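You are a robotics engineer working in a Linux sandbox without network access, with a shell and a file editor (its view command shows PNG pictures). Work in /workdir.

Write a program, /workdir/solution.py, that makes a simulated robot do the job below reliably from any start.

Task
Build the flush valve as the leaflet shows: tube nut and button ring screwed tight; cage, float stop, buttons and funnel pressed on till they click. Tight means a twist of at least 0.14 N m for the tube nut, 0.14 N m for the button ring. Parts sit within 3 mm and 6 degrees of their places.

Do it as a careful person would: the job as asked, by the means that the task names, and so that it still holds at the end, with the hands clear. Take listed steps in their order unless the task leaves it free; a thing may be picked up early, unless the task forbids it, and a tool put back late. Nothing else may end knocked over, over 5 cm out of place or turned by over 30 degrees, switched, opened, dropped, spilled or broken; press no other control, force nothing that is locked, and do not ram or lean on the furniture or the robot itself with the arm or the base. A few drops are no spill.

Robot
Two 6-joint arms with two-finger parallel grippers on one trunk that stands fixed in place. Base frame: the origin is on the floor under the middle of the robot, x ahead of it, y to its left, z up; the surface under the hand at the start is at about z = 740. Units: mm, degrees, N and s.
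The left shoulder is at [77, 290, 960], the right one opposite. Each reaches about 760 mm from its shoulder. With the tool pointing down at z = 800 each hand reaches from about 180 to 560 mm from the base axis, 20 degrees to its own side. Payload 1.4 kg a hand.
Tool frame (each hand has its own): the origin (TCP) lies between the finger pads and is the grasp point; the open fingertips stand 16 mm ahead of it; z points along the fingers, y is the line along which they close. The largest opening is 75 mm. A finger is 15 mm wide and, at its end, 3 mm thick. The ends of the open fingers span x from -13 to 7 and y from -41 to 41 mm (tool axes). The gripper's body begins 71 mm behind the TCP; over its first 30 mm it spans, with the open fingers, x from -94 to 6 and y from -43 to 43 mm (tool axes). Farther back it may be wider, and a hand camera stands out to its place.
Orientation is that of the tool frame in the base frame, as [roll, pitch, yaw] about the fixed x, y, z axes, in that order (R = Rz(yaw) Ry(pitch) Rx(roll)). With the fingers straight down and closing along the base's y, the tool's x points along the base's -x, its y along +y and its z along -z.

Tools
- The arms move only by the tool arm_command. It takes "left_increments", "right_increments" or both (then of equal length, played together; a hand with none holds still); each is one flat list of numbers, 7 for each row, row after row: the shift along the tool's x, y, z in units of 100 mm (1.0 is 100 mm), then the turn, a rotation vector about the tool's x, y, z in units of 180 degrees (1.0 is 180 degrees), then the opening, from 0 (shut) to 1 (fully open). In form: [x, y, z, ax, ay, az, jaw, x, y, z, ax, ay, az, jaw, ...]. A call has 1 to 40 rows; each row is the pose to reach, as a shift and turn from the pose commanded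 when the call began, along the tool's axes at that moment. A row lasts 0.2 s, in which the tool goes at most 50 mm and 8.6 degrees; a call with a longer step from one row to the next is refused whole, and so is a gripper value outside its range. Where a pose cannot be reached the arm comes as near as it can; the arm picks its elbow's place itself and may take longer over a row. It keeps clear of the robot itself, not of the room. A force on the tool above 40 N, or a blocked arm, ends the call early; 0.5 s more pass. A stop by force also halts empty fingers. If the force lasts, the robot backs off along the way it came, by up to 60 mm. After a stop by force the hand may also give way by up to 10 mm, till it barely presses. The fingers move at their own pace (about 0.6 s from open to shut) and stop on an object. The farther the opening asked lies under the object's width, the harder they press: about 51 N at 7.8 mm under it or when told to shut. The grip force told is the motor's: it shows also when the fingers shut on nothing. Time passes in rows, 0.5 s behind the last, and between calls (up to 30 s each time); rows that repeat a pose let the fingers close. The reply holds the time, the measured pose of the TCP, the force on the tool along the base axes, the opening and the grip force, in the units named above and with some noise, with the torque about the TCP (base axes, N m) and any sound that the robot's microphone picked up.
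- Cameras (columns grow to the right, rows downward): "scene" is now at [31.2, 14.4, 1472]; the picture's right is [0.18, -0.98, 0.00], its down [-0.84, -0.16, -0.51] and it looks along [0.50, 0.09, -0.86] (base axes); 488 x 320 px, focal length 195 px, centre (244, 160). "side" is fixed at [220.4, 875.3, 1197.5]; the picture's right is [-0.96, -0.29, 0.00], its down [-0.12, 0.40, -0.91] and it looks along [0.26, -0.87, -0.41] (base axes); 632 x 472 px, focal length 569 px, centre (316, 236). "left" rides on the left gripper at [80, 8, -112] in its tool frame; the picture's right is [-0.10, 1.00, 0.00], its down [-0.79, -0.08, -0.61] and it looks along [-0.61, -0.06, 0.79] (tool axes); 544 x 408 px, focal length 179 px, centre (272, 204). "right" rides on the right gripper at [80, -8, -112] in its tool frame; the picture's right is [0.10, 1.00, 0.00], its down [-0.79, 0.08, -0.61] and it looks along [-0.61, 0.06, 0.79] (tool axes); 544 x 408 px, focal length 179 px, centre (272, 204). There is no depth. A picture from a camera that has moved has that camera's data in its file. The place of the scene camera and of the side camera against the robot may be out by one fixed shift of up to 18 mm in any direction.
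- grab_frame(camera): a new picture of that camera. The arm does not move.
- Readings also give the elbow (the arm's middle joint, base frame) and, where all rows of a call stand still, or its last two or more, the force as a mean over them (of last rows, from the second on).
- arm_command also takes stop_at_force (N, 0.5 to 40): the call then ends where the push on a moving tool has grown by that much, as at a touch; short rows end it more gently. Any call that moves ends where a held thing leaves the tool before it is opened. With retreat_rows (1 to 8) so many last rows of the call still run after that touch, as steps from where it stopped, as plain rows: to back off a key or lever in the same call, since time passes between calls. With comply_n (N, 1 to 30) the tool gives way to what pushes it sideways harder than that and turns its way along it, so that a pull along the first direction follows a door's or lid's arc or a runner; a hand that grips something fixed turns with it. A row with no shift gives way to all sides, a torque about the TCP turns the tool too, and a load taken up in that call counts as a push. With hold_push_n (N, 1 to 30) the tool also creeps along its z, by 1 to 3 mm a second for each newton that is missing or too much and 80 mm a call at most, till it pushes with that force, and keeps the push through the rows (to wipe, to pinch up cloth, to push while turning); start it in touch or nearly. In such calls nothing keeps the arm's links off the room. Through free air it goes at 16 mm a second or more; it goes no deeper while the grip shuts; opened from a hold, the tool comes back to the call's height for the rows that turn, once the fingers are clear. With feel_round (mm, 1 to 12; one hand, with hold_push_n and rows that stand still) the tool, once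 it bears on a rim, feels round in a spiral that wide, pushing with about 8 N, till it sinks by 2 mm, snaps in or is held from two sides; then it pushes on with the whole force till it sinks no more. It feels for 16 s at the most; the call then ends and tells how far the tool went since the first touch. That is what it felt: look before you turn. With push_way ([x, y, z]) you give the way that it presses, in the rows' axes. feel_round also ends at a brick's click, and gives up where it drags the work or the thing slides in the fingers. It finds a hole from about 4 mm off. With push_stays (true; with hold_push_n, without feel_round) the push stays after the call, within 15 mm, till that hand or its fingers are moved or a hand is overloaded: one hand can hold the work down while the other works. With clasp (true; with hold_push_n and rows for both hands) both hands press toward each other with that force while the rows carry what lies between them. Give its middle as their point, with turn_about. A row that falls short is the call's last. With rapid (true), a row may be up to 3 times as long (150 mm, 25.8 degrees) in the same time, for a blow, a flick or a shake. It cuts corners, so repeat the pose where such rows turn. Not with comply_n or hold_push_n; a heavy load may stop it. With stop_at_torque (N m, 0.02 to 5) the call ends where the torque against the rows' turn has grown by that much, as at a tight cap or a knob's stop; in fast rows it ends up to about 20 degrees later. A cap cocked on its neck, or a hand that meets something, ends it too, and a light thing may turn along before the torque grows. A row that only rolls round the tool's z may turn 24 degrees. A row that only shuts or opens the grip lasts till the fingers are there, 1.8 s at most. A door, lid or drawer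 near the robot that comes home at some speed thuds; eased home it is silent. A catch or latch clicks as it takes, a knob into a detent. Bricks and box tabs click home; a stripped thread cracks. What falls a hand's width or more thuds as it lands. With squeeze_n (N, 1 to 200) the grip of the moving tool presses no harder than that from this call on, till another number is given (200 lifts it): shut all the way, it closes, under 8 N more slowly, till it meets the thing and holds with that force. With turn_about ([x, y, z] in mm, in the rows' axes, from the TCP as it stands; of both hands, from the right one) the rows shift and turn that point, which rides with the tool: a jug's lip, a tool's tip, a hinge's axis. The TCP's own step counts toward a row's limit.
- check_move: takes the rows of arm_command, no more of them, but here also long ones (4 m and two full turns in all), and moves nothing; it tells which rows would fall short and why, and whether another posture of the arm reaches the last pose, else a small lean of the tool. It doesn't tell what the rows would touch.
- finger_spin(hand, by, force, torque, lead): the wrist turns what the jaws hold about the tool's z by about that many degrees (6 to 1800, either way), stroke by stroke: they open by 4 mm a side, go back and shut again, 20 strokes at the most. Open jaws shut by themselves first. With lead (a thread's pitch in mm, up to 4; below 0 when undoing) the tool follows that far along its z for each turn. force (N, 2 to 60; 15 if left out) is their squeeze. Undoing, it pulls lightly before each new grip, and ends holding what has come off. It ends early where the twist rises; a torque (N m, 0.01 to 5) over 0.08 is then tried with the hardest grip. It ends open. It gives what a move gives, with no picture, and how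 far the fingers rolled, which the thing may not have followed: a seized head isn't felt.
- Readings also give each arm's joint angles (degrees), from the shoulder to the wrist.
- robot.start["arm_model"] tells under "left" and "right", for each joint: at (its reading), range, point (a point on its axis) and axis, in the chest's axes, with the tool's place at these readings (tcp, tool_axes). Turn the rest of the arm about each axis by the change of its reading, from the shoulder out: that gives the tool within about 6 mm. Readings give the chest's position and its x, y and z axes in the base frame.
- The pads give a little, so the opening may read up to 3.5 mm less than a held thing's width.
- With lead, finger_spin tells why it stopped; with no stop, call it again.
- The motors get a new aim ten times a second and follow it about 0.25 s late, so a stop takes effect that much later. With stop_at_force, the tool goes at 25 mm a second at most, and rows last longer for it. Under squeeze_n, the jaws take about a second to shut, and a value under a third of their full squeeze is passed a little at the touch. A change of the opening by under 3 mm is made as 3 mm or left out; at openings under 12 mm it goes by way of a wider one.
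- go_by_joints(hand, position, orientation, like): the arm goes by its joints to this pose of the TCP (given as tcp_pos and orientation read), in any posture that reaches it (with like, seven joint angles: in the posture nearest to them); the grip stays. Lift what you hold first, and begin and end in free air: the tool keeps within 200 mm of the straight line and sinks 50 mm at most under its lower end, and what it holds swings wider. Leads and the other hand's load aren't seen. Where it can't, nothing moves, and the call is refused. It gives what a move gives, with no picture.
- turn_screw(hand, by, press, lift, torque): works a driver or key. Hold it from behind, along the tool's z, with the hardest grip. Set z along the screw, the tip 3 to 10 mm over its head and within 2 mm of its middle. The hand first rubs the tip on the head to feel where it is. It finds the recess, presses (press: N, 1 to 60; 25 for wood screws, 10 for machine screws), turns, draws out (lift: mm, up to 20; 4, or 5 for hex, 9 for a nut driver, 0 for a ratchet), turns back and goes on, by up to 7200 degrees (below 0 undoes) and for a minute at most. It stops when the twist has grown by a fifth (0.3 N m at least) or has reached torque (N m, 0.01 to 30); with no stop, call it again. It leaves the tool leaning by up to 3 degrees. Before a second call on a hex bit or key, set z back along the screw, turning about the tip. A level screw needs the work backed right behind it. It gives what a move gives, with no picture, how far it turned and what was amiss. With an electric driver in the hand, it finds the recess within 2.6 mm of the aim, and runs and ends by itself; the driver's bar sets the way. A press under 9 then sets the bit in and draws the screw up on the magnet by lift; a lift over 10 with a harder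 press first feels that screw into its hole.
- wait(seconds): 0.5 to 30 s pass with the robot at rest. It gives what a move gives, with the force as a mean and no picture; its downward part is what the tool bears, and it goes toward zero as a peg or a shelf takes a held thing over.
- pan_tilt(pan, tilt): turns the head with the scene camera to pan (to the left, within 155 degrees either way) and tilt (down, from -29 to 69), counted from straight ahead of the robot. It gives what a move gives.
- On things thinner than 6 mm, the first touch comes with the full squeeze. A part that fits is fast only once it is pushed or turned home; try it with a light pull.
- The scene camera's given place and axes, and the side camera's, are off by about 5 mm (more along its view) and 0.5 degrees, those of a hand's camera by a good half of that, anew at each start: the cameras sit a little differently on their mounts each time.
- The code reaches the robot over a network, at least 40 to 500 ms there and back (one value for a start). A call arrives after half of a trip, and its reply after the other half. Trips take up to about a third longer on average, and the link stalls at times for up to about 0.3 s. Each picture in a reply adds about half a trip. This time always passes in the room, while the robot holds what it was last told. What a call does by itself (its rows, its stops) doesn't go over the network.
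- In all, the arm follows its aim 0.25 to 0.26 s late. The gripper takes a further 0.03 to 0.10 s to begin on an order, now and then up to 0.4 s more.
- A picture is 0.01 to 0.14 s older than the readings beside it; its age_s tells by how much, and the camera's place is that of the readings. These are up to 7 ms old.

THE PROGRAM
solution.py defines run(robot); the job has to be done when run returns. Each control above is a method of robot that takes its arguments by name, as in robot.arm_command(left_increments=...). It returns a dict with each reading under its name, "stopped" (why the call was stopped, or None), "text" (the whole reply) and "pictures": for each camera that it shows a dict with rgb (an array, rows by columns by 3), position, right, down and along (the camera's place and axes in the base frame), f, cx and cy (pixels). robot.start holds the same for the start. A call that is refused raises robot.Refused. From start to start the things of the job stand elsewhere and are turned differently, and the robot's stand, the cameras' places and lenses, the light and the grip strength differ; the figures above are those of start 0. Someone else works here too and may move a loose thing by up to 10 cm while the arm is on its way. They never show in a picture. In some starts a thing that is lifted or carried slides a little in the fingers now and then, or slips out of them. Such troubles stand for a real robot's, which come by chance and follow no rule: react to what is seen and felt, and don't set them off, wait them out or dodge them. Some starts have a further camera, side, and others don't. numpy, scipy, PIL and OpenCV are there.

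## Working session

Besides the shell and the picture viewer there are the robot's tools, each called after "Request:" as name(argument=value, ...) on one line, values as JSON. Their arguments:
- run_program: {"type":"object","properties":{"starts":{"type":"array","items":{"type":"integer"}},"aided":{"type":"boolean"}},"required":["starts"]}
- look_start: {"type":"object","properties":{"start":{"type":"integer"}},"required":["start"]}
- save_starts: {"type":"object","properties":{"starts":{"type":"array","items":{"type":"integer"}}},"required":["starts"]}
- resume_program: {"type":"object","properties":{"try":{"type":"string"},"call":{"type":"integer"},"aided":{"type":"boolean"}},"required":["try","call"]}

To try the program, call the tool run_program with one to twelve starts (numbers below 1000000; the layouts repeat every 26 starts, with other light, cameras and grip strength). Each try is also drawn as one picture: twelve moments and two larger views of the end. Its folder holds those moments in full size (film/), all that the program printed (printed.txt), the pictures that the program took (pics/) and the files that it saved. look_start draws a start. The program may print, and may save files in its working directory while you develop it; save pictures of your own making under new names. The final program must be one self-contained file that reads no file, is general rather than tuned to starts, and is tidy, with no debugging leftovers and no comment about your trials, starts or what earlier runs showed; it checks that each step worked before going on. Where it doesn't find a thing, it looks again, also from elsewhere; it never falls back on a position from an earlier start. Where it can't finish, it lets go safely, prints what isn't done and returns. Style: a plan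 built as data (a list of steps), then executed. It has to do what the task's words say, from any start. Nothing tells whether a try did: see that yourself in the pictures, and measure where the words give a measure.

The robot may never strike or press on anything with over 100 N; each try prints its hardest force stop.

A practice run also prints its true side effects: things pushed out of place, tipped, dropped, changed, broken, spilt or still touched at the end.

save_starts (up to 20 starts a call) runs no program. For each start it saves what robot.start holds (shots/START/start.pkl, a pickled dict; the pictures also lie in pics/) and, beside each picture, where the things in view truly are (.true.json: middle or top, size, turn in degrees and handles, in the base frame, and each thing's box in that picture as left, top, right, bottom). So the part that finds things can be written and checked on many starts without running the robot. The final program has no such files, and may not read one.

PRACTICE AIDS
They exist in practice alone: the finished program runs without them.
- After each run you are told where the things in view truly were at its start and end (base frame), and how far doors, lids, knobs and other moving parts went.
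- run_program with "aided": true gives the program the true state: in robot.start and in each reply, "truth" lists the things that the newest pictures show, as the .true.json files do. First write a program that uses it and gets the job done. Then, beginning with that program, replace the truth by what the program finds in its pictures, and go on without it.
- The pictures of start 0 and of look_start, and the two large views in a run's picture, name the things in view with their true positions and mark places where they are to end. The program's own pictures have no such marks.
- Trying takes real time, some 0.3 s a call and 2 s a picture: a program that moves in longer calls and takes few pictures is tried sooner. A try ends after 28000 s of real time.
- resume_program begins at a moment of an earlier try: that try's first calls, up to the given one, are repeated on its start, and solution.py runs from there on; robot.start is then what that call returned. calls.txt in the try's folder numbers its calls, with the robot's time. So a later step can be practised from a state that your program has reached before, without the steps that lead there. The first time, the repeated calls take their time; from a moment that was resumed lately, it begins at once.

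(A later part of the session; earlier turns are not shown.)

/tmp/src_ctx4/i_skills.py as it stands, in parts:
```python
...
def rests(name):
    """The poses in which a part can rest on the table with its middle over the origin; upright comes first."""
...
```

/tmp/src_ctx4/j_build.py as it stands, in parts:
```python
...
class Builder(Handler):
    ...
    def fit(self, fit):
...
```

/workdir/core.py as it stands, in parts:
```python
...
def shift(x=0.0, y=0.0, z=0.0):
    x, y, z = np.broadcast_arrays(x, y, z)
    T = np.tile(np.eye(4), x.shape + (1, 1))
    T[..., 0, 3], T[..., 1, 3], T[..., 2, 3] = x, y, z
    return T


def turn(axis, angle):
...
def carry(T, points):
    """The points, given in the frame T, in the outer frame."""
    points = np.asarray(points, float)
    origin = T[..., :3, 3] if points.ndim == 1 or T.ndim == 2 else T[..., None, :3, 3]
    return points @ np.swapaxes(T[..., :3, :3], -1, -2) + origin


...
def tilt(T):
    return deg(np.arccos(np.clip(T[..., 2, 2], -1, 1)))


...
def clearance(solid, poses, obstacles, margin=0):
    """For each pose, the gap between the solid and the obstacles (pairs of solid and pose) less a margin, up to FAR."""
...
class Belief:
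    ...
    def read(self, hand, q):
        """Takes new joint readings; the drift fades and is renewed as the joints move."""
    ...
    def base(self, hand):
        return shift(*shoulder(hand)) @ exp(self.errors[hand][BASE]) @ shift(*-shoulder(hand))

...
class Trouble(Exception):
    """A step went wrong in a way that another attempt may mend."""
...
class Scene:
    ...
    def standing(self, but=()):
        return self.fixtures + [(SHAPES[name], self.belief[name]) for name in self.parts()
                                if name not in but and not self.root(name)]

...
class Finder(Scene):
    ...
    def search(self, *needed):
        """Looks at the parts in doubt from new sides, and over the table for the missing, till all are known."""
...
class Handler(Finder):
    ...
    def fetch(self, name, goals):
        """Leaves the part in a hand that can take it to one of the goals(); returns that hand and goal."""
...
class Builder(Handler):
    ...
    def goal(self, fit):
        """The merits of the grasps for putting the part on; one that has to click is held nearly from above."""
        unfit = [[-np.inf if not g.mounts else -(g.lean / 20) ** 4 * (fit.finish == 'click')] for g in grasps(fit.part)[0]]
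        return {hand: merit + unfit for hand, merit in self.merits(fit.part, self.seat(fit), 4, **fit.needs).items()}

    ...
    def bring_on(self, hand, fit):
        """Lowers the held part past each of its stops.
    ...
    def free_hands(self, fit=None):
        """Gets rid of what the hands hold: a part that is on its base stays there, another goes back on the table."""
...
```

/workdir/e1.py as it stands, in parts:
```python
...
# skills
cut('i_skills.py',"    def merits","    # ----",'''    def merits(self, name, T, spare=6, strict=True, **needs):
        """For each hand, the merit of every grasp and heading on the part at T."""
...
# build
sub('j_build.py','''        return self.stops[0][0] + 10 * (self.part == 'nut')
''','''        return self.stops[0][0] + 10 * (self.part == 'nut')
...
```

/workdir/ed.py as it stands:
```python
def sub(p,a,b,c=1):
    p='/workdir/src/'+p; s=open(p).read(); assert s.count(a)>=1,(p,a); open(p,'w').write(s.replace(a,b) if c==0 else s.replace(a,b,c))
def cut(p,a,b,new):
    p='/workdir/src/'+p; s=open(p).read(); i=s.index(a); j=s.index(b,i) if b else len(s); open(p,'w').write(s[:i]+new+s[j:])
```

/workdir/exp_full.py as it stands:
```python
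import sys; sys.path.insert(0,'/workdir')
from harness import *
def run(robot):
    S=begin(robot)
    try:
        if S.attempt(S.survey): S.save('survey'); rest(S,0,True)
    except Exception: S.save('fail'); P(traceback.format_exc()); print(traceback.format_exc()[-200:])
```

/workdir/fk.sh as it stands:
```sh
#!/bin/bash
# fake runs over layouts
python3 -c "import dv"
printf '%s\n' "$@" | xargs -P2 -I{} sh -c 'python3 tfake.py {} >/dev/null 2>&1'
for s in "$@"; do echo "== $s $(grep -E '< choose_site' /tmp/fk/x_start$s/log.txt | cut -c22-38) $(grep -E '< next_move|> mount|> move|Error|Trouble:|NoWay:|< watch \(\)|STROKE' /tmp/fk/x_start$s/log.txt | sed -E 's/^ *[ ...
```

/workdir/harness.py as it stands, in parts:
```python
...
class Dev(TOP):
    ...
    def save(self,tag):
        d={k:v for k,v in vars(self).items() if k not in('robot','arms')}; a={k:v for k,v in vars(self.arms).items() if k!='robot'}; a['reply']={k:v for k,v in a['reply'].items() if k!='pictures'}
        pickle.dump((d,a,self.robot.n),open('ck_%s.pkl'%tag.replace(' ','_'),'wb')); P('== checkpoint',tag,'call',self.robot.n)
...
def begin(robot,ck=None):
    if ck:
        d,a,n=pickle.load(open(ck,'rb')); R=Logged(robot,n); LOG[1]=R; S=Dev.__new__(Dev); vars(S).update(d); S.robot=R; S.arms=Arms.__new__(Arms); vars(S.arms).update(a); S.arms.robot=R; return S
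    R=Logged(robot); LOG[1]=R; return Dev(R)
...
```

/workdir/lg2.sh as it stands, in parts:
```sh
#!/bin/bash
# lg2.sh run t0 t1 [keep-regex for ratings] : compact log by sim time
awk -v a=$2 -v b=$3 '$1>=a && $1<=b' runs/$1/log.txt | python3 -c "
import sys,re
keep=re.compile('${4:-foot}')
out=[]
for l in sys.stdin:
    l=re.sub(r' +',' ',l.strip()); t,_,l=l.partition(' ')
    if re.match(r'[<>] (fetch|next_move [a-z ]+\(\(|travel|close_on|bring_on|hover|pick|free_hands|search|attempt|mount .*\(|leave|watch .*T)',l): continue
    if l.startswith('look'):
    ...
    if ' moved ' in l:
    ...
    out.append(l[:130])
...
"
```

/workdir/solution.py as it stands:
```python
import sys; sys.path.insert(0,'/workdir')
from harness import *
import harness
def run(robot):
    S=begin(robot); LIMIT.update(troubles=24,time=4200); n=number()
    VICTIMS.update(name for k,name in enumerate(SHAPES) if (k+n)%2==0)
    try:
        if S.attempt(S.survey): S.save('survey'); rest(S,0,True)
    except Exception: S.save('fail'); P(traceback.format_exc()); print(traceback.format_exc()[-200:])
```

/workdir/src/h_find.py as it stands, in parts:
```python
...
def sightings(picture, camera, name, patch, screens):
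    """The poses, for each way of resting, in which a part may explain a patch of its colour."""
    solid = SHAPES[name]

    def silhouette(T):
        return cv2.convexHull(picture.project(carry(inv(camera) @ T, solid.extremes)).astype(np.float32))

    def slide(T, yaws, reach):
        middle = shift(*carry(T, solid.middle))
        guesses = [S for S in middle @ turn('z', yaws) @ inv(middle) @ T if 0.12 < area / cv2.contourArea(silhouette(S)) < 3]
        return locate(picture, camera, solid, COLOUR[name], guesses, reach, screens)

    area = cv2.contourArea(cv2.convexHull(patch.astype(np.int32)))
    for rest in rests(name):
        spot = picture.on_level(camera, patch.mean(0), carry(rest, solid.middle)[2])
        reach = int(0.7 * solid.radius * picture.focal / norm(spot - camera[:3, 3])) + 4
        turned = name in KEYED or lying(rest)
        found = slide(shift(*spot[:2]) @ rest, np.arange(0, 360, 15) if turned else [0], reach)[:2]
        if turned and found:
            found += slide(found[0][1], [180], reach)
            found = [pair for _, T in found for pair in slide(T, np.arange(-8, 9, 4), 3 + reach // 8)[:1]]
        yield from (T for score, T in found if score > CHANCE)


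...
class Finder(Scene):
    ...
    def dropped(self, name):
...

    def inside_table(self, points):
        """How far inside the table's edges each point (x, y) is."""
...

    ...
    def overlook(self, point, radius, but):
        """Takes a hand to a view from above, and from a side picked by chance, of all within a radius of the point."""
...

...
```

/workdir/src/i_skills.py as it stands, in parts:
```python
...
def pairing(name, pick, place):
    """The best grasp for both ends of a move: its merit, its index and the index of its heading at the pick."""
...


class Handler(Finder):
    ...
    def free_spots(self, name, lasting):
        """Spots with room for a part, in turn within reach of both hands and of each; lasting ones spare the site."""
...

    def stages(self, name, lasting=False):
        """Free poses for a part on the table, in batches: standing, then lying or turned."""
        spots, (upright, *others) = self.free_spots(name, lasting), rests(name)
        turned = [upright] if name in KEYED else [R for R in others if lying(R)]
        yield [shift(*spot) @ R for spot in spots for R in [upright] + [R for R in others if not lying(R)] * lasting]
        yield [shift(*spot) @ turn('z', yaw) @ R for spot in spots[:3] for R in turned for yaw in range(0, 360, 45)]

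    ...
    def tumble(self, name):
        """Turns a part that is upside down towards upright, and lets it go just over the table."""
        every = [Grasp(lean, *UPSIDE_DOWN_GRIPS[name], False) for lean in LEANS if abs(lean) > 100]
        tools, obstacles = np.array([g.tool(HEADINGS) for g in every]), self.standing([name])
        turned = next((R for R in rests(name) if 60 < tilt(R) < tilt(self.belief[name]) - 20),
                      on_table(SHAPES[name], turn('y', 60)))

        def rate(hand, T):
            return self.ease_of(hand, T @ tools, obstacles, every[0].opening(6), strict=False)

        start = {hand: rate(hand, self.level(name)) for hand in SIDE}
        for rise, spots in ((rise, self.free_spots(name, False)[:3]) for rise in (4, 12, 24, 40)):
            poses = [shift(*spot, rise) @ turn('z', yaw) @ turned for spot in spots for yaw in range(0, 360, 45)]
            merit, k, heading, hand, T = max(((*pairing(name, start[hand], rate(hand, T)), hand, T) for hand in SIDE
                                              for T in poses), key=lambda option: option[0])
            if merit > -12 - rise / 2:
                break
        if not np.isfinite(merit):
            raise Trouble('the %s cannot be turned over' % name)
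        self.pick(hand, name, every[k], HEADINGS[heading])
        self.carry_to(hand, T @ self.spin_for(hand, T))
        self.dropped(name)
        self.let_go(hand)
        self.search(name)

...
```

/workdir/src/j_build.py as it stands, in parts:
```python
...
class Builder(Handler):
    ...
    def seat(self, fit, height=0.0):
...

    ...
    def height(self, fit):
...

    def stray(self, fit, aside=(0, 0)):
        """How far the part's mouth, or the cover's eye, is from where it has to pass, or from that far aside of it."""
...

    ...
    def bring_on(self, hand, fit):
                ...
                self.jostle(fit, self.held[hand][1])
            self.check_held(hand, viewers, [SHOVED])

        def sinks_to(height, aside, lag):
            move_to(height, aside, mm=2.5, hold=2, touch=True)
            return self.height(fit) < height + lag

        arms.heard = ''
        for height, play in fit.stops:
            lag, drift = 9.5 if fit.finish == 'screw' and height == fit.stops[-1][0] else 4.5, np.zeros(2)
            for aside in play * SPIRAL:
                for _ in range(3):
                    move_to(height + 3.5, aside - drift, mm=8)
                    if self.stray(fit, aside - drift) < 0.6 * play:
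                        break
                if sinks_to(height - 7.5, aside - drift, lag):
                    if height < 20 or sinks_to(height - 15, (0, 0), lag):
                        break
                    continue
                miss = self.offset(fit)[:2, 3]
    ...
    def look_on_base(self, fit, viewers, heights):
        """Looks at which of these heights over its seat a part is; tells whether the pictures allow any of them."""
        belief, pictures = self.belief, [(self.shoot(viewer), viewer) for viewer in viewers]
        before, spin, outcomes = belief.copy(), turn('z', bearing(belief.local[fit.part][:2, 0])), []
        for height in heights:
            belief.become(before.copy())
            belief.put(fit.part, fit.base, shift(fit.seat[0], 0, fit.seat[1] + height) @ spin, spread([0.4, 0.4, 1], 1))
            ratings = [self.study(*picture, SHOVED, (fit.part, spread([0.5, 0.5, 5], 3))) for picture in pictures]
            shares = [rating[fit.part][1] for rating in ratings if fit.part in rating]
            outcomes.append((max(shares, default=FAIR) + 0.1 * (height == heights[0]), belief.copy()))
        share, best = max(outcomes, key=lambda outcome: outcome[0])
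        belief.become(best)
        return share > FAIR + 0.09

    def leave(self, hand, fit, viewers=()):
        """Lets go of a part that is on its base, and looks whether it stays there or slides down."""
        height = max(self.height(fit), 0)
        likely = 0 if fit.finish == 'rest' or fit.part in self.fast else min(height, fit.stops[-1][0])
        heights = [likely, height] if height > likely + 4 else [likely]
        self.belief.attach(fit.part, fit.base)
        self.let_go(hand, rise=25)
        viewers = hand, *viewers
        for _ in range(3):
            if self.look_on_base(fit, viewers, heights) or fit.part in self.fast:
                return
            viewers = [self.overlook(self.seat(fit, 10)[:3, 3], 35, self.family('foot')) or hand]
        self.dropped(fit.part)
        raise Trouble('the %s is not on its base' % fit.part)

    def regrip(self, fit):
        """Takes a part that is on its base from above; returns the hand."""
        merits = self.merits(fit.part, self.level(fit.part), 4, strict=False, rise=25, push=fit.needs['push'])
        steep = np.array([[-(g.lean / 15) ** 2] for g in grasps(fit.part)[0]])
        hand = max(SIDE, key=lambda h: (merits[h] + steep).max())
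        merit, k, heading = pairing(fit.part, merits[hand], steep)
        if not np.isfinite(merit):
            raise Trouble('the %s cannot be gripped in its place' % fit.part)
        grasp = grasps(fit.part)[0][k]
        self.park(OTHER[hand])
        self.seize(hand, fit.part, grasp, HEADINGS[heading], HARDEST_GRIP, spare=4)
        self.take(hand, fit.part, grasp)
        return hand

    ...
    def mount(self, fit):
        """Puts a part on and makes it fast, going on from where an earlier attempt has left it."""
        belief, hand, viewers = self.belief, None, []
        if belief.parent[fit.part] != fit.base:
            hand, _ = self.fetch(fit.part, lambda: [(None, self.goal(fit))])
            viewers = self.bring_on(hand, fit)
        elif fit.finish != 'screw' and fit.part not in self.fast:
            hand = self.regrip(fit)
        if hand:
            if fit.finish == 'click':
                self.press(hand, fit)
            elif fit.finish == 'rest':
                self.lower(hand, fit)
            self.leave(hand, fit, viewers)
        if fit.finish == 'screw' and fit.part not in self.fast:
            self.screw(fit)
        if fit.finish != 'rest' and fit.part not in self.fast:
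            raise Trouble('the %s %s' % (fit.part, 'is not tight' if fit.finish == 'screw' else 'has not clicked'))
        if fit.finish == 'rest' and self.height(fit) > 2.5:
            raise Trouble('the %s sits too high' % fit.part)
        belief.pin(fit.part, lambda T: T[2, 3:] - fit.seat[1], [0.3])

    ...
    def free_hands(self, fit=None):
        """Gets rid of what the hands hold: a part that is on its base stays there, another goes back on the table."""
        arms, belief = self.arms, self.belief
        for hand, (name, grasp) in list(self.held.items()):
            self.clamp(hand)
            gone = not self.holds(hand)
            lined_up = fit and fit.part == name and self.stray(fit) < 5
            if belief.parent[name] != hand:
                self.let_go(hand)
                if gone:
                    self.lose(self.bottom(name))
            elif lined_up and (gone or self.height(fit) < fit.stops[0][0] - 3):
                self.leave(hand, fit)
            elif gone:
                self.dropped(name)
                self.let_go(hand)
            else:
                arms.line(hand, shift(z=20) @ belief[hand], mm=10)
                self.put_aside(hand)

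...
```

View /workdir/v/a.png

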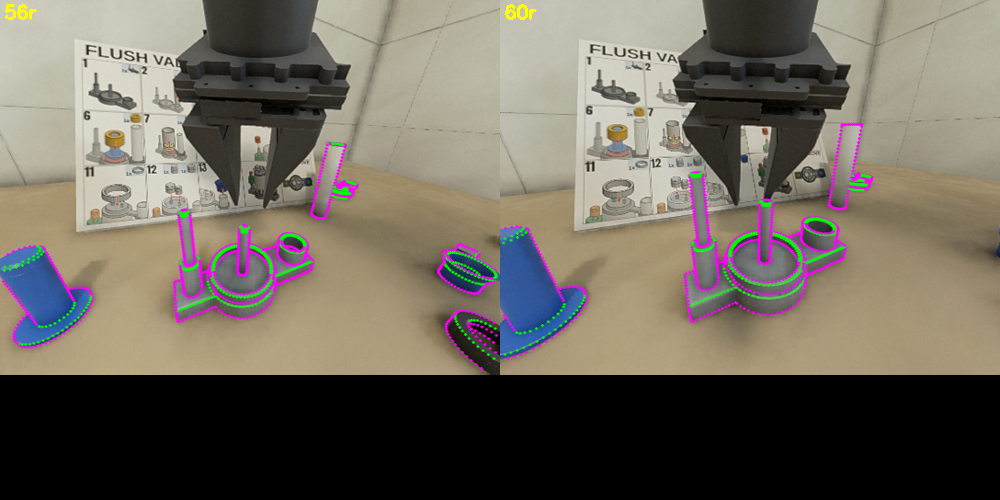

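```bash
cd /workdir && ./lg2.sh 030_start68 115 132 'foot' | cut -c1-150 | head -24; python3 - <<'E'
# distribution of lateral misses after the first descent in close_on (approximated: first descent end vs. final grip position)
import re,glob,numpy as np
R=[]
for f in sorted(glob.glob('runs/029_start*/log.txt')+glob.glob('runs/030_start*/log.txt')):
    L=open(f).read().split('\n')
    for i,l in enumerate(L):
        m=re.search(r'> seize (\w+) ([a-z ]+) G',l)
        if not m: continue
        j=i
        while j<len(L) and '> close_on' not in L[j] and 'Trouble' not in L[j]: j+=1
        if j>=len(L) or 'Trouble' in L[j]: continue
        P=[];k=j+1
        while k<len(L) and 'squeeze' not in L[k] and 'Trouble' not in L[k]:
            mm=re.search(r'arm . rows \d+ +([-\d.]+) ([-\d.]+) ([-\d.]+)',L[k])
            if mm: P.append([float(x) for x in mm.groups()])
            k+=1
        if P: P=np.array(P); R.append((np.linalg.norm((P[0]-P[-1])[:2]),len(P),f[5:16],m[2],P[-1][:2].round()))
e=np.array([r[0] for r in R]); print(len(e),np.percentile(e,[50,90,97,100]).round(1))
for r in sorted(R,key=lambda r:-r[0])[:10]: print(round(r[0],1),*r[1:])
E
```

```text
#61 r 3 565.8 -36.3 843.0 F -6 -4 -0 M-0.01 jaw 22.1 0.1
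#62 r 1 {sq: 200} 566.0 -36.3 843.3 F -3 -2 -0 M-0.01 jaw 22.1 0.2
#63 r 2 565.2 -36.8 866.0 F -8 -5 1 M-0.05 jaw 22.1 0.2
  Lr#65 foot:78 mv [-5.8 -0.6 0.] 
#66 r 2 559.9 -38.8 861.2 F 8 7 1 M0.01 jaw 22.1 0.0
#67 r 6 555.0 -41.0 796.4 F -10 -7 1 M0.04 jaw 22.1 0.0
  Lr#69 foot:76 mv [-0.1 -0.3 0.] 
#70 r 2 560.0 -38.3 809.3 F -3 -2 1 M0.00 jaw 22.1 0.0
  Lr#72 foot:78 mv [-0. -0.1 -0.] 
#73 r 2 557.8 -39.8 803.4 F 0 0 1 M-0.01 jaw 22.1 0.1
  Lr#75 foot:78 mv [-0. -0.1 0.] 
#76 r 1 {sq: 35} 557.2 -40.0 802.0 F -5 -3 0 M0.00 jaw 9.2 35.1
#77 r 4 558.0 -40.1 834.6 F -3 -1 -2 M0.02 jaw 9.2 34.9
  Lr#79 foot:71 mv [0.5 0.2 0.3] 
> put_down right T(325,45,740;yaw 90 tilt 0)
289 [ 0.7  3.6  4.7 16. ]
16.0 6 030_start67 nut [ 605. -235.]
7.3 3 029_start54 tube [ 544. -122.]
7.3 4 029_start55 cage [547. 157.]
6.8 4 029_start54 ring float [ 604. -106.]
6.7 6 030_start67 nut [ 601. -193.]
6.1 2 030_start65 small button [381. -63.]
5.2 2 030_start63 seal [372.  52.]
4.7 3 029_start57 side float [434. 481.]
4.7 2 030_start65 funnel [504. -10.]
4.7 4 029_start52 large button [605.  72.]
```

```bash
cd /workdir && python3 - <<'E'
from ed import *
sub('h_find.py','''    for rest in rests(name):
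        spot = picture''','''    for rest in (R for R in rests(name) if name not in REVERSIBLE or tilt(R) < 170):
        spot = picture''')
sub('i_skills.py','''    def stages(self, name, lasting=False):''','''    def spread_out(self, name, spots, rest):
        """The poses, at these spots and turned every way, in which a part that rests so is clear of everything."""
        poses = np.array([shift(*spot) @ turn('z', yaw) @ rest for spot in spots for yaw in range(0, 360, 45)])
        return [T for T in poses if clearance(SHAPES[name], T[None], self.standing([name]))[0] > 10
                and self.inside_table(carry(T, SHAPES[name].extremes)[:, :2]).min() > 15]

    def stages(self, name, lasting=False):''')
sub('i_skills.py','''        yield [shift(*spot) @ turn('z', yaw) @ R for spot in spots[:3] for R in turned for yaw in range(0, 360, 45)]''',
'''        yield [T for R in turned for T in self.spread_out(name, spots, R)[:24]]''')
sub('i_skills.py','''        for rise, spots in ((rise, self.free_spots(name, False)[:3]) for rise in (4, 12, 24, 40)):
            poses = [shift(*spot, rise) @ turn('z', yaw) @ turned for spot in spots for yaw in range(0, 360, 45)]
            merit, k, heading, hand, T = max(((*pairing(name, start[hand], rate(hand, T)), hand, T) for hand in SIDE
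                                              for T in poses), key=lambda option: option[0])
            if merit > -12 - rise / 2:
                break
        if not np.isfinite(merit):
            raise Trouble('the %s cannot be turned over' % name)
''','''        poses = self.spread_out(name, self.free_spots(name, False), turned)[:24]
        for rise in (4, 12, 24, 40):
            options = [(*pairing(name, start[hand], rate(hand, shift(z=rise) @ T)), hand, shift(z=rise) @ T)
                       for hand in SIDE for T in poses]
            if any(option[0] > -12 - rise / 2 for option in options):
                break
        if not any(np.isfinite(option[0]) for option in options):
            raise Trouble('the %s cannot be turned over' % name)
        _, k, heading, hand, T = max(options, key=lambda option: option[0])
''')
# staged descent
sub('j_build.py','''        for height, play in fit.stops:
            lag, drift''','''        for height, play in fit.stops:
            if not all(sinks_to(level, (0, 0), 5) for level in np.arange(height + 17, self.height(fit) - 8, 13)[::-1]):
                raise Trouble('the %s sticks on its way down' % fit.part)
            lag, drift''')
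sub('j_build.py','''            lined_up = fit and fit.part == name and self.stray(fit) < 5
''','''            lined_up = fit and fit.part == name and self.stray(fit) < grasp.width / 2
''')
sub('j_build.py','''max(shares, default=FAIR)''','''max(shares, default=0)''')
cut('j_build.py','''        viewers = hand, *viewers
        for _ in range(3):''','''    def regrip''','''        if fit.part in self.fast:
            self.look_on_base(fit, (hand, *viewers), heights)
        else:
            self.check_on_base(fit, (hand, *viewers), heights)

''')
sub('j_build.py','''    def leave(self, hand, fit, viewers=()):''','''    def check_on_base(self, fit, viewers, heights):
        """Makes sure, from other sides if need be, that a part is on its base."""
        for count in range(4):
            if count or not viewers:
                viewers = {self.overlook(self.seat(fit, 10)[:3, 3], 35, [fit.part, fit.base])} - {None}
            if self.look_on_base(fit, viewers, heights):
                return
        self.dropped(fit.part)
        raise Trouble('the %s is not on its base' % fit.part)

    def leave(self, hand, fit, viewers=()):''')
sub('j_build.py','''        elif fit.finish != 'screw' and fit.part not in self.fast:
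            hand = self.regrip(fit)
''','''        elif fit.part not in self.fast:
            self.check_on_base(fit, (), [self.height(fit)])
            hand = self.regrip(fit) if fit.finish != 'screw' else None
''')
E
sed -n '/def look_on_base/,/def regrip/p' src/j_build.py; python3 -c "import dv"; cat exp_screw.py
```

```text
    def look_on_base(self, fit, viewers, heights):
        """Looks at which of these heights over its seat a part is; tells whether the pictures allow any of them."""
        belief, pictures = self.belief, [(self.shoot(viewer), viewer) for viewer in viewers]
        before, spin, outcomes = belief.copy(), turn('z', bearing(belief.local[fit.part][:2, 0])), []
        for height in heights:
            belief.become(before.copy())
            belief.put(fit.part, fit.base, shift(fit.seat[0], 0, fit.seat[1] + height) @ spin, spread([0.4, 0.4, 1], 1))
            ratings = [self.study(*picture, SHOVED, (fit.part, spread([0.5, 0.5, 5], 3))) for picture in pictures]
            shares = [rating[fit.part][1] for rating in ratings if fit.part in rating]
            outcomes.append((max(shares, default=0) + 0.1 * (height == heights[0]), belief.copy()))
        share, best = max(outcomes, key=lambda outcome: outcome[0])
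        belief.become(best)
        return share > FAIR + 0.09

    def check_on_base(self, fit, viewers, heights):
        """Makes sure, from other sides if need be, that a part is on its base."""
        for count in range(4):
            if count or not viewers:
                viewers = {self.overlook(self.seat(fit, 10)[:3, 3], 35, [fit.part, fit.base])} - {None}
            if self.look_on_base(fit, viewers, heights):
                return
        self.dropped(fit.part)
        raise Trouble('the %s is not on its base' % fit.part)

    def leave(self, hand, fit, viewers=()):
        """Lets go of a part that is on its base, and looks whether it stays there or slides down."""
        height = max(self.height(fit), 0)
        likely = 0 if fit.finish == 'rest' or fit.part in self.fast else min(height, fit.stops[-1][0])
        heights = [likely, height] if height > likely + 4 else [likely]
        self.belief.attach(fit.part, fit.base)
        self.let_go(hand, rise=25)
        if fit.part in self.fast:
            self.look_on_base(fit, (hand, *viewers), heights)
        else:
            self.check_on_base(fit, (hand, *viewers), heights)

    def regrip(self, fit):
import sys; sys.path.insert(0,'/workdir')
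from harness import *
def screw(S,fit):
    A,B=S.arms,S.belief; hand,grasp,first,span=S.stroke(fit)
    home=grasp.tool(first)
    w=S.watch(hand,fit,[B[fit.part]@turn('z',-a)@home for a in np.linspace(0,span,5)]+[shift(z=60)@B[fit.part]@home])
    S.seize(hand,fit.part,grasp,first,20,4)
    def look(tag=''):
        B.loosen('foot',spread([1.5,1.5,.02],[.1,.1,2])); B.loosen(fit.part,spread([.1,.1,.7],.3)); y=bearing(B['foot'][:2,0])
        for c in [OTHER[hand]]*w+[hand]: S.look(c,('foot',spread([8,8,.1],[.2,.2,25])))
        t=S.robot.truth; P('TRUE',tag,[(t[n]['centre'],t[n]['yaw']) for n in ('foot',fit.part) if n in t],'rel',wrap(t[fit.part]['yaw']-t['foot']['yaw']),'z %.1f'%S.offset(fit)[2,3],'hand %.1f'%bearing(B[hand][:2,1]))
        return wrap(bearing(B['foot'][:2,0])-y)
    for k in range(8):
        look('gripped')
        q=A.commanded(hand); pt=(inv(B[hand])@B[fit.part])[:3,3]; axis,T=B[fit.part],B[hand]
        S.bear(hand,q,pt,0,12)
        angles=np.arange(3,span+1,3.)
        qa=q+B.reach(hand,axis@turn('z',-angles)@inv(axis)@T)-B.reach(hand,T)
        ok=A.send(hand,qa+A.yielding(hand,qa,pt,[0,0,-12]),hold=0,stop_at_torque=.12)
        done=-wrap(bearing(B[hand][:2,1])-bearing(T[:2,1]))
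        turned=look('turned')
        A.send(hand,[A.joints(hand)+A.yielding(hand,A.joints(hand),pt,[0,0,-3])])
        A.grip(hand,grasp.opening(4)); look('open')
        assert S.orbit(hand,fit,-done)
        T=pose(B[hand][:3,:3],carry(B[fit.part],[0,0,grasp.height])-B[hand][:3,:3]@[PAD_X,0,grasp.depth]); A.line(hand,T)
        if not ok or abs(turned)>40: S.save('snug'); break
        A.grip(hand,0,20)
        assert A.opening(hand)>grasp.width-4
def run(robot):
    S=begin(robot,'/workdir/runs/014_start24/ck_nut.pkl'); B=S.belief
    try:
        screw(S,PLAN[1]); S.save('tight')
    except Exception: S.save('fail'); P(traceback.format_exc()); print(traceback.format_exc()[-200:])
```

```bash
cd /workdir && grep "== checkpoint" runs/030_start67/log.txt | head -3; cat > exp_resume.py <<'E'
import sys; sys.path.insert(0,'/workdir')
from harness import *
def run(robot):
    S=begin(robot,'/workdir/runs/030_start67/ck_tube.pkl')
    try:
        fit=PLAN[1]; S.focus=fit
        S.search(fit.part)
        hand,_=S.fetch(fit.part,lambda:[(None,S.goal(fit))])
        try: v=S.bring_on(hand,fit); S.leave(hand,fit,v)
        except Trouble as t: print(t); S.free_hands(fit)
    except Exception: S.save('fail'); P(traceback.format_exc()); print(traceback.format_exc()[-200:])
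E
cp exp_resume.py solution.py; ./lg2.sh 030_start67 340 386 'nuut|tube' | cut -c1-120 | tail -22
```

```text
  51.9 == checkpoint survey call 31
 186.4 == checkpoint foot call 94
 348.7 == checkpoint tube call 193
== checkpoint tube call 193
#194 l 3 322.3 105.4 926.9 F -1 2 -2 M0.03 jaw 33.8 0.2
#195 l 19 220.6 45.0 848.2 F -0 0 2 M0.06 jaw 33.8 0.1
  Ll#197 tube:82 mv [-0.1 0. 0.] 
  Ll#197 tube:84 mv [0. 0. 0.] 
unsure ring float:0.1
#198 l 26 458.2 334.3 822.1 F -3 0 1 M0.00 jaw 33.8 0.0
  Ll#199  mv [0.1 0.3 -0.] 
  Ll#199  mv [0.1 0.2 -0.] 
unsure
FOUND ring float T(363,250,740;yaw 0 tilt 0) trust 1.5 TRUE ([346.0, 204.0, 755.0], 0)
> mount nut
< next_move (right,G(h9.5 l-30),-60.00,None,True)
> seize right nut G(h9.5 l-30) -60.00
#200 r 1 {sq: 200} 454.3 86.8 877.0 F -2 -1 1 M0.01 jaw 54.1 0.1
#201 r 27 371.2 -273.1 785.9 F -1 -0 1 M-0.03 jaw 54.1 0.1
  Lr#202 nuut:81 mv [-0.2 -0.1 0.] 
#203 r 3 373.3 -276.3 775.5 F -2 0 1 M0.03 jaw 54.1 0.2
#204 r 4 375.6 -276.1 757.8 F -2 0 2 M-0.01 jaw 54.1 0.1
  Lr#205 nuut:72 mv [-0.1 -0. 0.] 
#206 r 2 372.8 -274.7 757.9 F 1 -1 0 M-0.02 jaw 54.1 0.1
  Lr#207 nuut:74 mv [-0.1 -0. 0.] 
```

Request:
resume_program(try="030_start67", call=193, aided=true)

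```text
start 67: the program ran to its end; ended at 491 s after 105 calls; force stops 0; side effects: none; picture: runs/031_start67/film.png
truly, at the start (base frame, mm): valve foot middle [503.0, 100.0, 790.0], turned 160.0 degrees; valve seal middle [306.0, 3.0, 747.0], turned -142.0 degrees; valve piston middle [359.0, 404.0, 774.0], turned -166.0 degrees; ring float middle [346.0, 204.0, 755.0], turned -148.0 degrees; overflow tube middle [528.0, -228.0, 807.0], turned -89.0 degrees; side float middle [366.0, 79.0, 754.0], turned 128.0 degrees; valve cover middle [554.0, -360.0, 755.0], turned 115.0 degrees; tube nut middle [373.0, -269.0, 747.0], turned -113.0 degrees; valve cage middle [465.0, 258.0, 768.0], turned 53.0 degrees; float stop middle [518.0, 352.0, 748.0], turned 133.0 degrees; button ring middle [414.0, -91.0, 747.0], turned 86.0 degrees; large flush button middle [421.0, -18.0, 749.0], turned 64.0 degrees; small flush button middle [362.0, -186.0, 747.0], turned 43.0 degrees; overflow funnel middle [344.0, -403.0, 753.0], turned 117.0 degrees
truly, at the end (base frame, mm):
```

```bash
cd /workdir && ./lg2.sh 031_start67 400 500 'nuut|foot|tube' | cut -c1-150 | tail -62
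```

```text
#212 l 16 444.8 248.9 891.7 F -1 -1 0 M0.01 jaw 33.8 0.1
< watch (left)
  Lr#214 foot:73 tube:58 nuut:75 mv [-0.5 -0.3 -0.2] off [2.1 4.3 139.2] tilt [-0.6 -1.3] 
  Ll#216 foot:59 tube:92 nuut:76 mv [-0.1 -0.2 -0.5] off [2.1 4.6 138.6] tilt [0.5 -2.2] 
#217 r 5 320.1 106.8 903.4 F -0 2 1 M0.01 jaw 41.1 32.0
  Lr#219 foot:73 tube:46 nuut:73 mv [-1.3 0.8 -0.7] off [1.7 1.4 118.9] tilt [0.1 -0.3] 
  Ll#221 foot:58 tube:87 nuut:79 mv [0. 0. -0.] off [1.7 1.4 118.9] tilt [0.1 -0.] 
#222 r 2 322.1 108.0 906.9 F 0 4 1 M0.03 jaw 41.1 31.8
  Lr#224 foot:72 tube:46 nuut:76 mv [-0.5 0.4 0.4] off [1.8 -1.0 122.5] tilt [-0.3 0.3] 
  Ll#226 foot:58 tube:89 nuut:75 mv [-0. 0.1 -0.] off [1.9 -1.0 122.5] tilt [-0.3 0.4] 
#227 r 2 321.9 105.9 902.8 F -0 0 -0 M-0.03 jaw 41.1 32.2
  Lr#229 foot:68 tube:29 nuut:67 mv [0.2 -0.3 -0.1] off [0.3 0.7 118.4] tilt [-0.1 -0.] 
  Ll#231 foot:59 tube:87 nuut:74 mv [0. 0. -0.] off [0.2 0.6 118.3] tilt [-0.1 -0.] 
#232 r 7 322.5 106.2 892.7 F -1 0 0 M-0.01 jaw 41.1 32.1
  Lr#234 foot:71 tube:77 nuut:92 mv [0. 0.2 -0.1] off [0.1 0.4 108.2] tilt [0.5 0.6] 
  Ll#236 foot:59 tube:86 nuut:88 mv [0. 0. 0.1] off [0.1 0.4 108.4] tilt [0.6 0.8] 
#237 r 6 323.3 105.8 882.4 F -0 1 0 M-0.06 jaw 41.1 31.4
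  Lr#239 foot:77 tube:76 nuut:89 mv [-0. -0.1 -0.4] off [-0.6 0.1 97.7] tilt [0.6 0.1] 
  Ll#241 foot:60 tube:86 nuut:84 mv [-0.2 0.1 0.2] off [-0.5 0.2 98.0] tilt [-0.2 -0.5] 
#242 r 7 322.8 106.8 873.9 F 1 1 1 M0.04 jaw 41.1 31.5
  Lr#244 foot:73 tube:68 nuut:90 mv [1. -0.7 -0.1] off [-0.7 -0.4 89.2] tilt [0.7 0.4] 
  Ll#246 foot:59 tube:87 nuut:75 mv [-0.1 0.1 0.2] off [-0.6 -0.3 89.4] tilt [0.4 0.1] 
#247 r 9 322.5 106.1 858.5 F -0 -1 0 M0.04 jaw 41.1 31.8
  Lr#249 foot:72 tube:76 nuut:94 mv [-0.6 0. -0.2] off [-0.7 0.1 74.0] tilt [0. -0.1] 
  Ll#251 foot:59 tube:83 nuut:75 mv [-0.2 0.1 -0.1] off [-0.5 0.3 73.9] tilt [-0.9 -0.7] 
#252 r 8 322.3 105.8 844.9 F -0 -4 1 M0.00 jaw 41.1 31.8
  Lr#254 foot:72 tube:67 nuut:86 mv [0.9 -0.7 -0.3] off [-0.8 0.1 60.2] tilt [1.4 -0.] 
  Ll#256 foot:58 tube:85 nuut:76 mv [0.1 -0. 0.2] off [-0.9 0.1 60.4] tilt [1.7 -0.2] 
#257 r 8 322.1 105.7 832.2 F 1 4 -1 M-0.02 jaw 41.1 31.6
  Lr#259 foot:71 tube:68 nuut:90 mv [-1.8 1.1 -0.2] off [0.0 0.9 47.5] tilt [-0.9 -0.4] 
  Ll#261 foot:60 tube:81 nuut:82 mv [0.1 -0. 0.] off [-0.0 0.9 47.6] tilt [-0.7 -0.5] 
#262 r 8 322.2 106.1 820.7 F -1 -3 1 M-0.01 jaw 41.1 32.2
  Lr#264 foot:72 tube:72 nuut:82 mv [1.2 -0.5 0.1] off [-0.8 0.1 36.2] tilt [1.2 0.5] 
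  Ll#266 foot:59 tube:82 nuut:74 mv [0.1 0. -0.1] off [-0.9 0.1 36.2] tilt [0.9 0.4] 
#267 r 8 321.7 106.1 807.7 F -0 1 1 M0.00 jaw 41.1 31.8
  Lr#269 foot:71 tube:80 nuut:90 mv [-1.4 0.7 -0.2] off [-0.3 0.9 23.4] tilt [-1.1 -0.] 
  Ll#271 foot:59 tube:74 nuut:67 mv [1.6 -0.2 -0.4] off [-0.9 -0.6 23.2] tilt [-1.3 1.1] 
#272 r 4 320.9 107.1 794.8 F -1 -1 1 M-0.01 jaw 41.1 32.2
  Lr#274 foot:75 tube:68 nuut:85 mv [-0.3 -0.6 0.] off [-0.6 0.6 9.9] tilt [0.3 0.4] 
  Ll#276 foot:62 tube:85 nuut:61 mv [-0.2 0. 0.3] off [-0.5 0.8 10.2] tilt [-0.6 -1.] 
#277 r 2 321.4 107.9 795.1 F -1 -1 1 M0.00 jaw 41.1 31.7
  Lr#279 foot:72 tube:74 nuut:85 mv [0.2 -0.2 0.] off [-0.7 -0.2 10.9] tilt [-0.3 -0.1] 
  Ll#281 foot:61 tube:62 nuut:61 mv [0. 0. -0.1] off [-0.7 -0.2 10.8] tilt [-0.3 -0.2] 
#282 r 2 320.6 108.1 795.5 F 0 -0 0 M-0.02 jaw 41.1 32.3
  Lr#284 foot:74 tube:72 nuut:82 mv [0.3 -0.3 0.] off [-0.2 0.1 11.1] tilt [0. -0.2] 
  Ll#286 foot:61 tube:75 nuut:55 mv [0.1 0.1 -0.1] off [-0.2 0.0 11.0] tilt [0.1 -0.1] 
#287 r 8 320.9 108.3 790.7 F -1 -2 3 M0.02 jaw 41.1 31.5
  Lr#289 foot:77 tube:73 nuut:80 mv [-0.3 0.1 0.6] off [0.6 0.3 6.7] tilt [0.1 0.] 
  Ll#291 foot:58 tube:87 nuut:61 mv [0. -0. 0.1] off [0.6 0.3 6.8] tilt [-0.2 -0.4] 
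#292 r 3 321.8 107.9 791.2 F 1 3 -1 M-0.01 jaw 41.1 32.0
#293 r 1 {sq: 200} 321.8 107.9 791.0 F -0 -1 0 M0.02 jaw 49.9 0.1
#294 r 4 322.6 107.5 814.2 F 0 -0 -0 M0.04 jaw 49.9 0.1
> look_on_base nut (right,left) (6.88)
  Lr#298 foot:71 tube:77 nuut:88 mv [-0.4 0.2 0.1] off [0.3 0.2 7.] tilt [0.6 0.4] 
  Ll#298 foot:59 tube:88 nuut:63 mv [-0.2 0. -0.2] off [0.5 0.4 6.8] tilt [0.1 -0.1] 
< look_on_base True
```

```bash
cd /workdir && ls runs/030_start67 | head -20; head -c 900 runs/030_start67/calls.txt; ls runs/030_start67/pics | head -5; ls runs/030_start67/pics | wc -l; du -sh runs; df -h /workdir | tail -1; cat src/a_geo.py | head -40; cat dv.py | head -30
```

```text
calls.txt
ck_foot.pkl
ck_nut.pkl
ck_survey.pkl
ck_tube.pkl
film
film.png
log.txt
ov
pics
printed.txt
solution.py
tour.pkl
1 3.2 s arm_command
2 5.2 s arm_command
3 6.7 s pan_tilt
4 7.0 s grab_frame
5 11.5 s arm_command
6 11.8 s grab_frame
7 14.3 s arm_command
8 14.7 s grab_frame
9 17.4 s arm_command
10 17.9 s grab_frame
11 20.5 s arm_command
12 20.9 s grab_frame
13 23.4 s arm_command
14 23.8 s grab_frame
15 26.2 s arm_command
16 26.6 s grab_frame
17 30.4 s arm_command
18 32.4 s arm_command
19 32.8 s grab_frame
20 35.3 s arm_command
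21 35.7 s grab_frame
22 38.4 s arm_command
23 38.8 s grab_frame
24 41.4 s arm_command
25 41.8 s grab_frame
26 42.4 s grab_frame
27 44.9 s arm_command
28 45.2 s grab_frame
29 47.8 s arm_command
30 48.2 s grab_frame
31 51.9 s arm_command
32 83.2 s arm_command
33 87.7 s arm_command
34 88.2 s grab_frame
35 88.8 s grab_frame
36 90.8 s arm_command
37 91.3 s grab_frame
38 93.2 s arm_command
39 94.9 s arm_command
40 95.3 s grab_frame
41 95.9 s grab_frame
42 98.4 s arm_command
43 99.7 s a000_left.json
000_left.png
000_right.json
000_right.png
000_scene.json
448
19G	runs
/dev/vda        252G   21G   61G  26% /
"""Builds the flush valve with two soft arms.

The hand cameras follow the edges of the parts.  One Kalman filter holds the poses of all parts and
the errors of both arms, so every picture also calibrates the arm that took it.  Grips, viewpoints and
paths are chosen by a search against a collision model.  PLAN lists the steps; run() executes them.
Units: mm, degrees (radians inside the filter), N.  Poses are 4 x 4 matrices.
"""
from contextlib import suppress
from copy import copy
from dataclasses import dataclass
from functools import cached_property, lru_cache
from itertools import islice

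import cv2
import numpy as np
from scipy.spatial import ConvexHull
from scipy.spatial.transform import Rotation

cv2.setNumThreads(1)
rad, deg, norm = np.radians, np.degrees, np.linalg.norm
TABLE = 739.8
SIDE = {'left': 1, 'right': -1}
OTHER = {'left': 'right', 'right': 'left'}


# ---------------------------------------------------------------- poses

def shift(x=0.0, y=0.0, z=0.0):
    x, y, z = np.broadcast_arrays(x, y, z)
    T = np.tile(np.eye(4), x.shape + (1, 1))
    T[..., 0, 3], T[..., 1, 3], T[..., 2, 3] = x, y, z
    return T


def turn(axis, angle):
    angle = rad(np.asarray(angle, float))
    i, j = {'x': (1, 2), 'y': (2, 0), 'z': (0, 1)}[axis]
    T = np.tile(np.eye(4), angle.shape + (1, 1))
    T[..., i, i] = T[..., j, j] = np.cos(angle)
    T[..., j, i], T[..., i, j] = np.sin(angle), -np.sin(angle)
"""dev helpers"""
import os
os.environ['OMP_NUM_THREADS']=os.environ['OPENBLAS_NUM_THREADS']='1'
import build
if not os.path.exists('/workdir/core.py') or open('/workdir/core.py').read()!=build.source(): open('/workdir/core.py','w').write(build.source())
from core import *
import core,pickle,time,glob,sys
from mont import mont
np.set_printoptions(precision=2,suppress=True,linewidth=170)
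NAME={'valve foot':'foot','overflow tube':'tube','tube nut':'nut','valve seal':'seal','valve piston':'piston','ring float':'ring float','valve cage':'cage','side float':'side float','float stop':'float stop','valve cover':'cover','button ring':'button ring','large flush button':'large button','small flush button':'small button','overflow funnel':'funnel'}
def readpose(r,h): return pose(Rotation.from_euler('xyz',r[h+'_orientation'],degrees=True).as_matrix(),r[h+'_tcp_pos'])
def truepose(t):
    n=NAME[t['name']]; R=turn('z',t['yaw'])
    if t['tilt']>45: R=R@turn('x',90) if n=='cage' else R@turn('y',-90)
    T=shift(*t['centre'])@R@shift(*-SHAPES[n].middle)
    if t['tilt']<45 and t['foot_top_z'][0]<741: T[2,3]=TABLE
    return T
def overlay(pic,C,items,k=3,box=None,flip=True,gamma=1,dots=True):
    h,w=pic.rgb.shape[:2]; x0,y0,x1,y1=[int(v) for v in (box if box is not None else (0,0,w,h))]; x0,y0=max(0,x0),max(0,y0)
    im=cv2.resize((255*(pic.rgb[y0:y1,x0:x1,::-1]/255)**gamma).astype(np.uint8),None,fx=k,fy=k,interpolation=cv2.INTER_CUBIC).copy()
    for i,(s,T) in enumerate(items):
        e=pic.edges(C,s,T,items[:i]+items[i+1:])
        if e is None or not dots: continue
        for u,o in zip(e.pixels,e.outline): cv2.circle(im,tuple(int(v) for v in (((u-[x0,y0]+.5)*k-.5)*8)),6,(255,0,255) if o else (0,255,0),-1,cv2.LINE_AA,3)
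    return im[::-1,::-1].copy() if flip else im
```

```bash
cd /workdir
time ./fk.sh 4 18 20 21 2>&1 | cut -c1-420; cp exp_full.py solution.py
```

```text
== 4 T(355,75,740;yaw  |piston  l0T |foot  l5T |tube r25 |nut r-30 STROKE left G(h9.5 l-25) ((90.0), (-30.0)) |seal l-15 |piston l5 |ring float l10 |cage l-45T l10 |side float l-20 |float stop l5 |cover l10 |button ring r15 STROKE left G(h9.5 l5) ((15.0), (-135.0)) |small button r-40 |large button r15 |funnel r25 
== 18 T(325,-45,740;yaw |ring float r0T |foot  r0T |tube r15 |nut r-30 STROKE right G(h9.5 l-25) ((30.0), (-90.0)) |seal l25 |piston l30 |ring float r10 |cage l80T r10 |side float l-15 |float stop r5 |cover r10 |button ring r5 STROKE right G(h9.5 l5) ((135.0), (-15.0)) |small button r90T l-40 |large button r25 |funnel r45T r5 
== 20 T(370,105,740;yaw |piston  l10T |foot  l-10T |tube r30 |nut l-25 STROKE left G(h9.5 l-25) ((105.0), (-30.0)) |seal r-30 |piston l10 |ring float l10 |cage l-45T l5 |side float l45T l0 |float stop r10 |cover r20 |button ring r20 STROKE left G(h9.5 l5) ((15.0), (-135.0)) |small button r90T r-40 |large button r15 |funnel r0T l5 
== 21 T(325,45,740;yaw  |ring float r0T |large button r0T |foot  l0T |tube r30 |nut r-25 STROKE left G(h9.5 l-25) ((90.0), (-30.0)) |seal l-15 |piston l5 |ring float l10 |cage l70T l10 |side float l0 |float stop l5 |cover r15 |button ring r10 STROKE left G(h9.5 l5) ((15.0), (-135.0)) |small button r-40 |large button l15 |funnel r15 
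real	2m21.218s
user	4m19.777s
sys	0m0.905s
```

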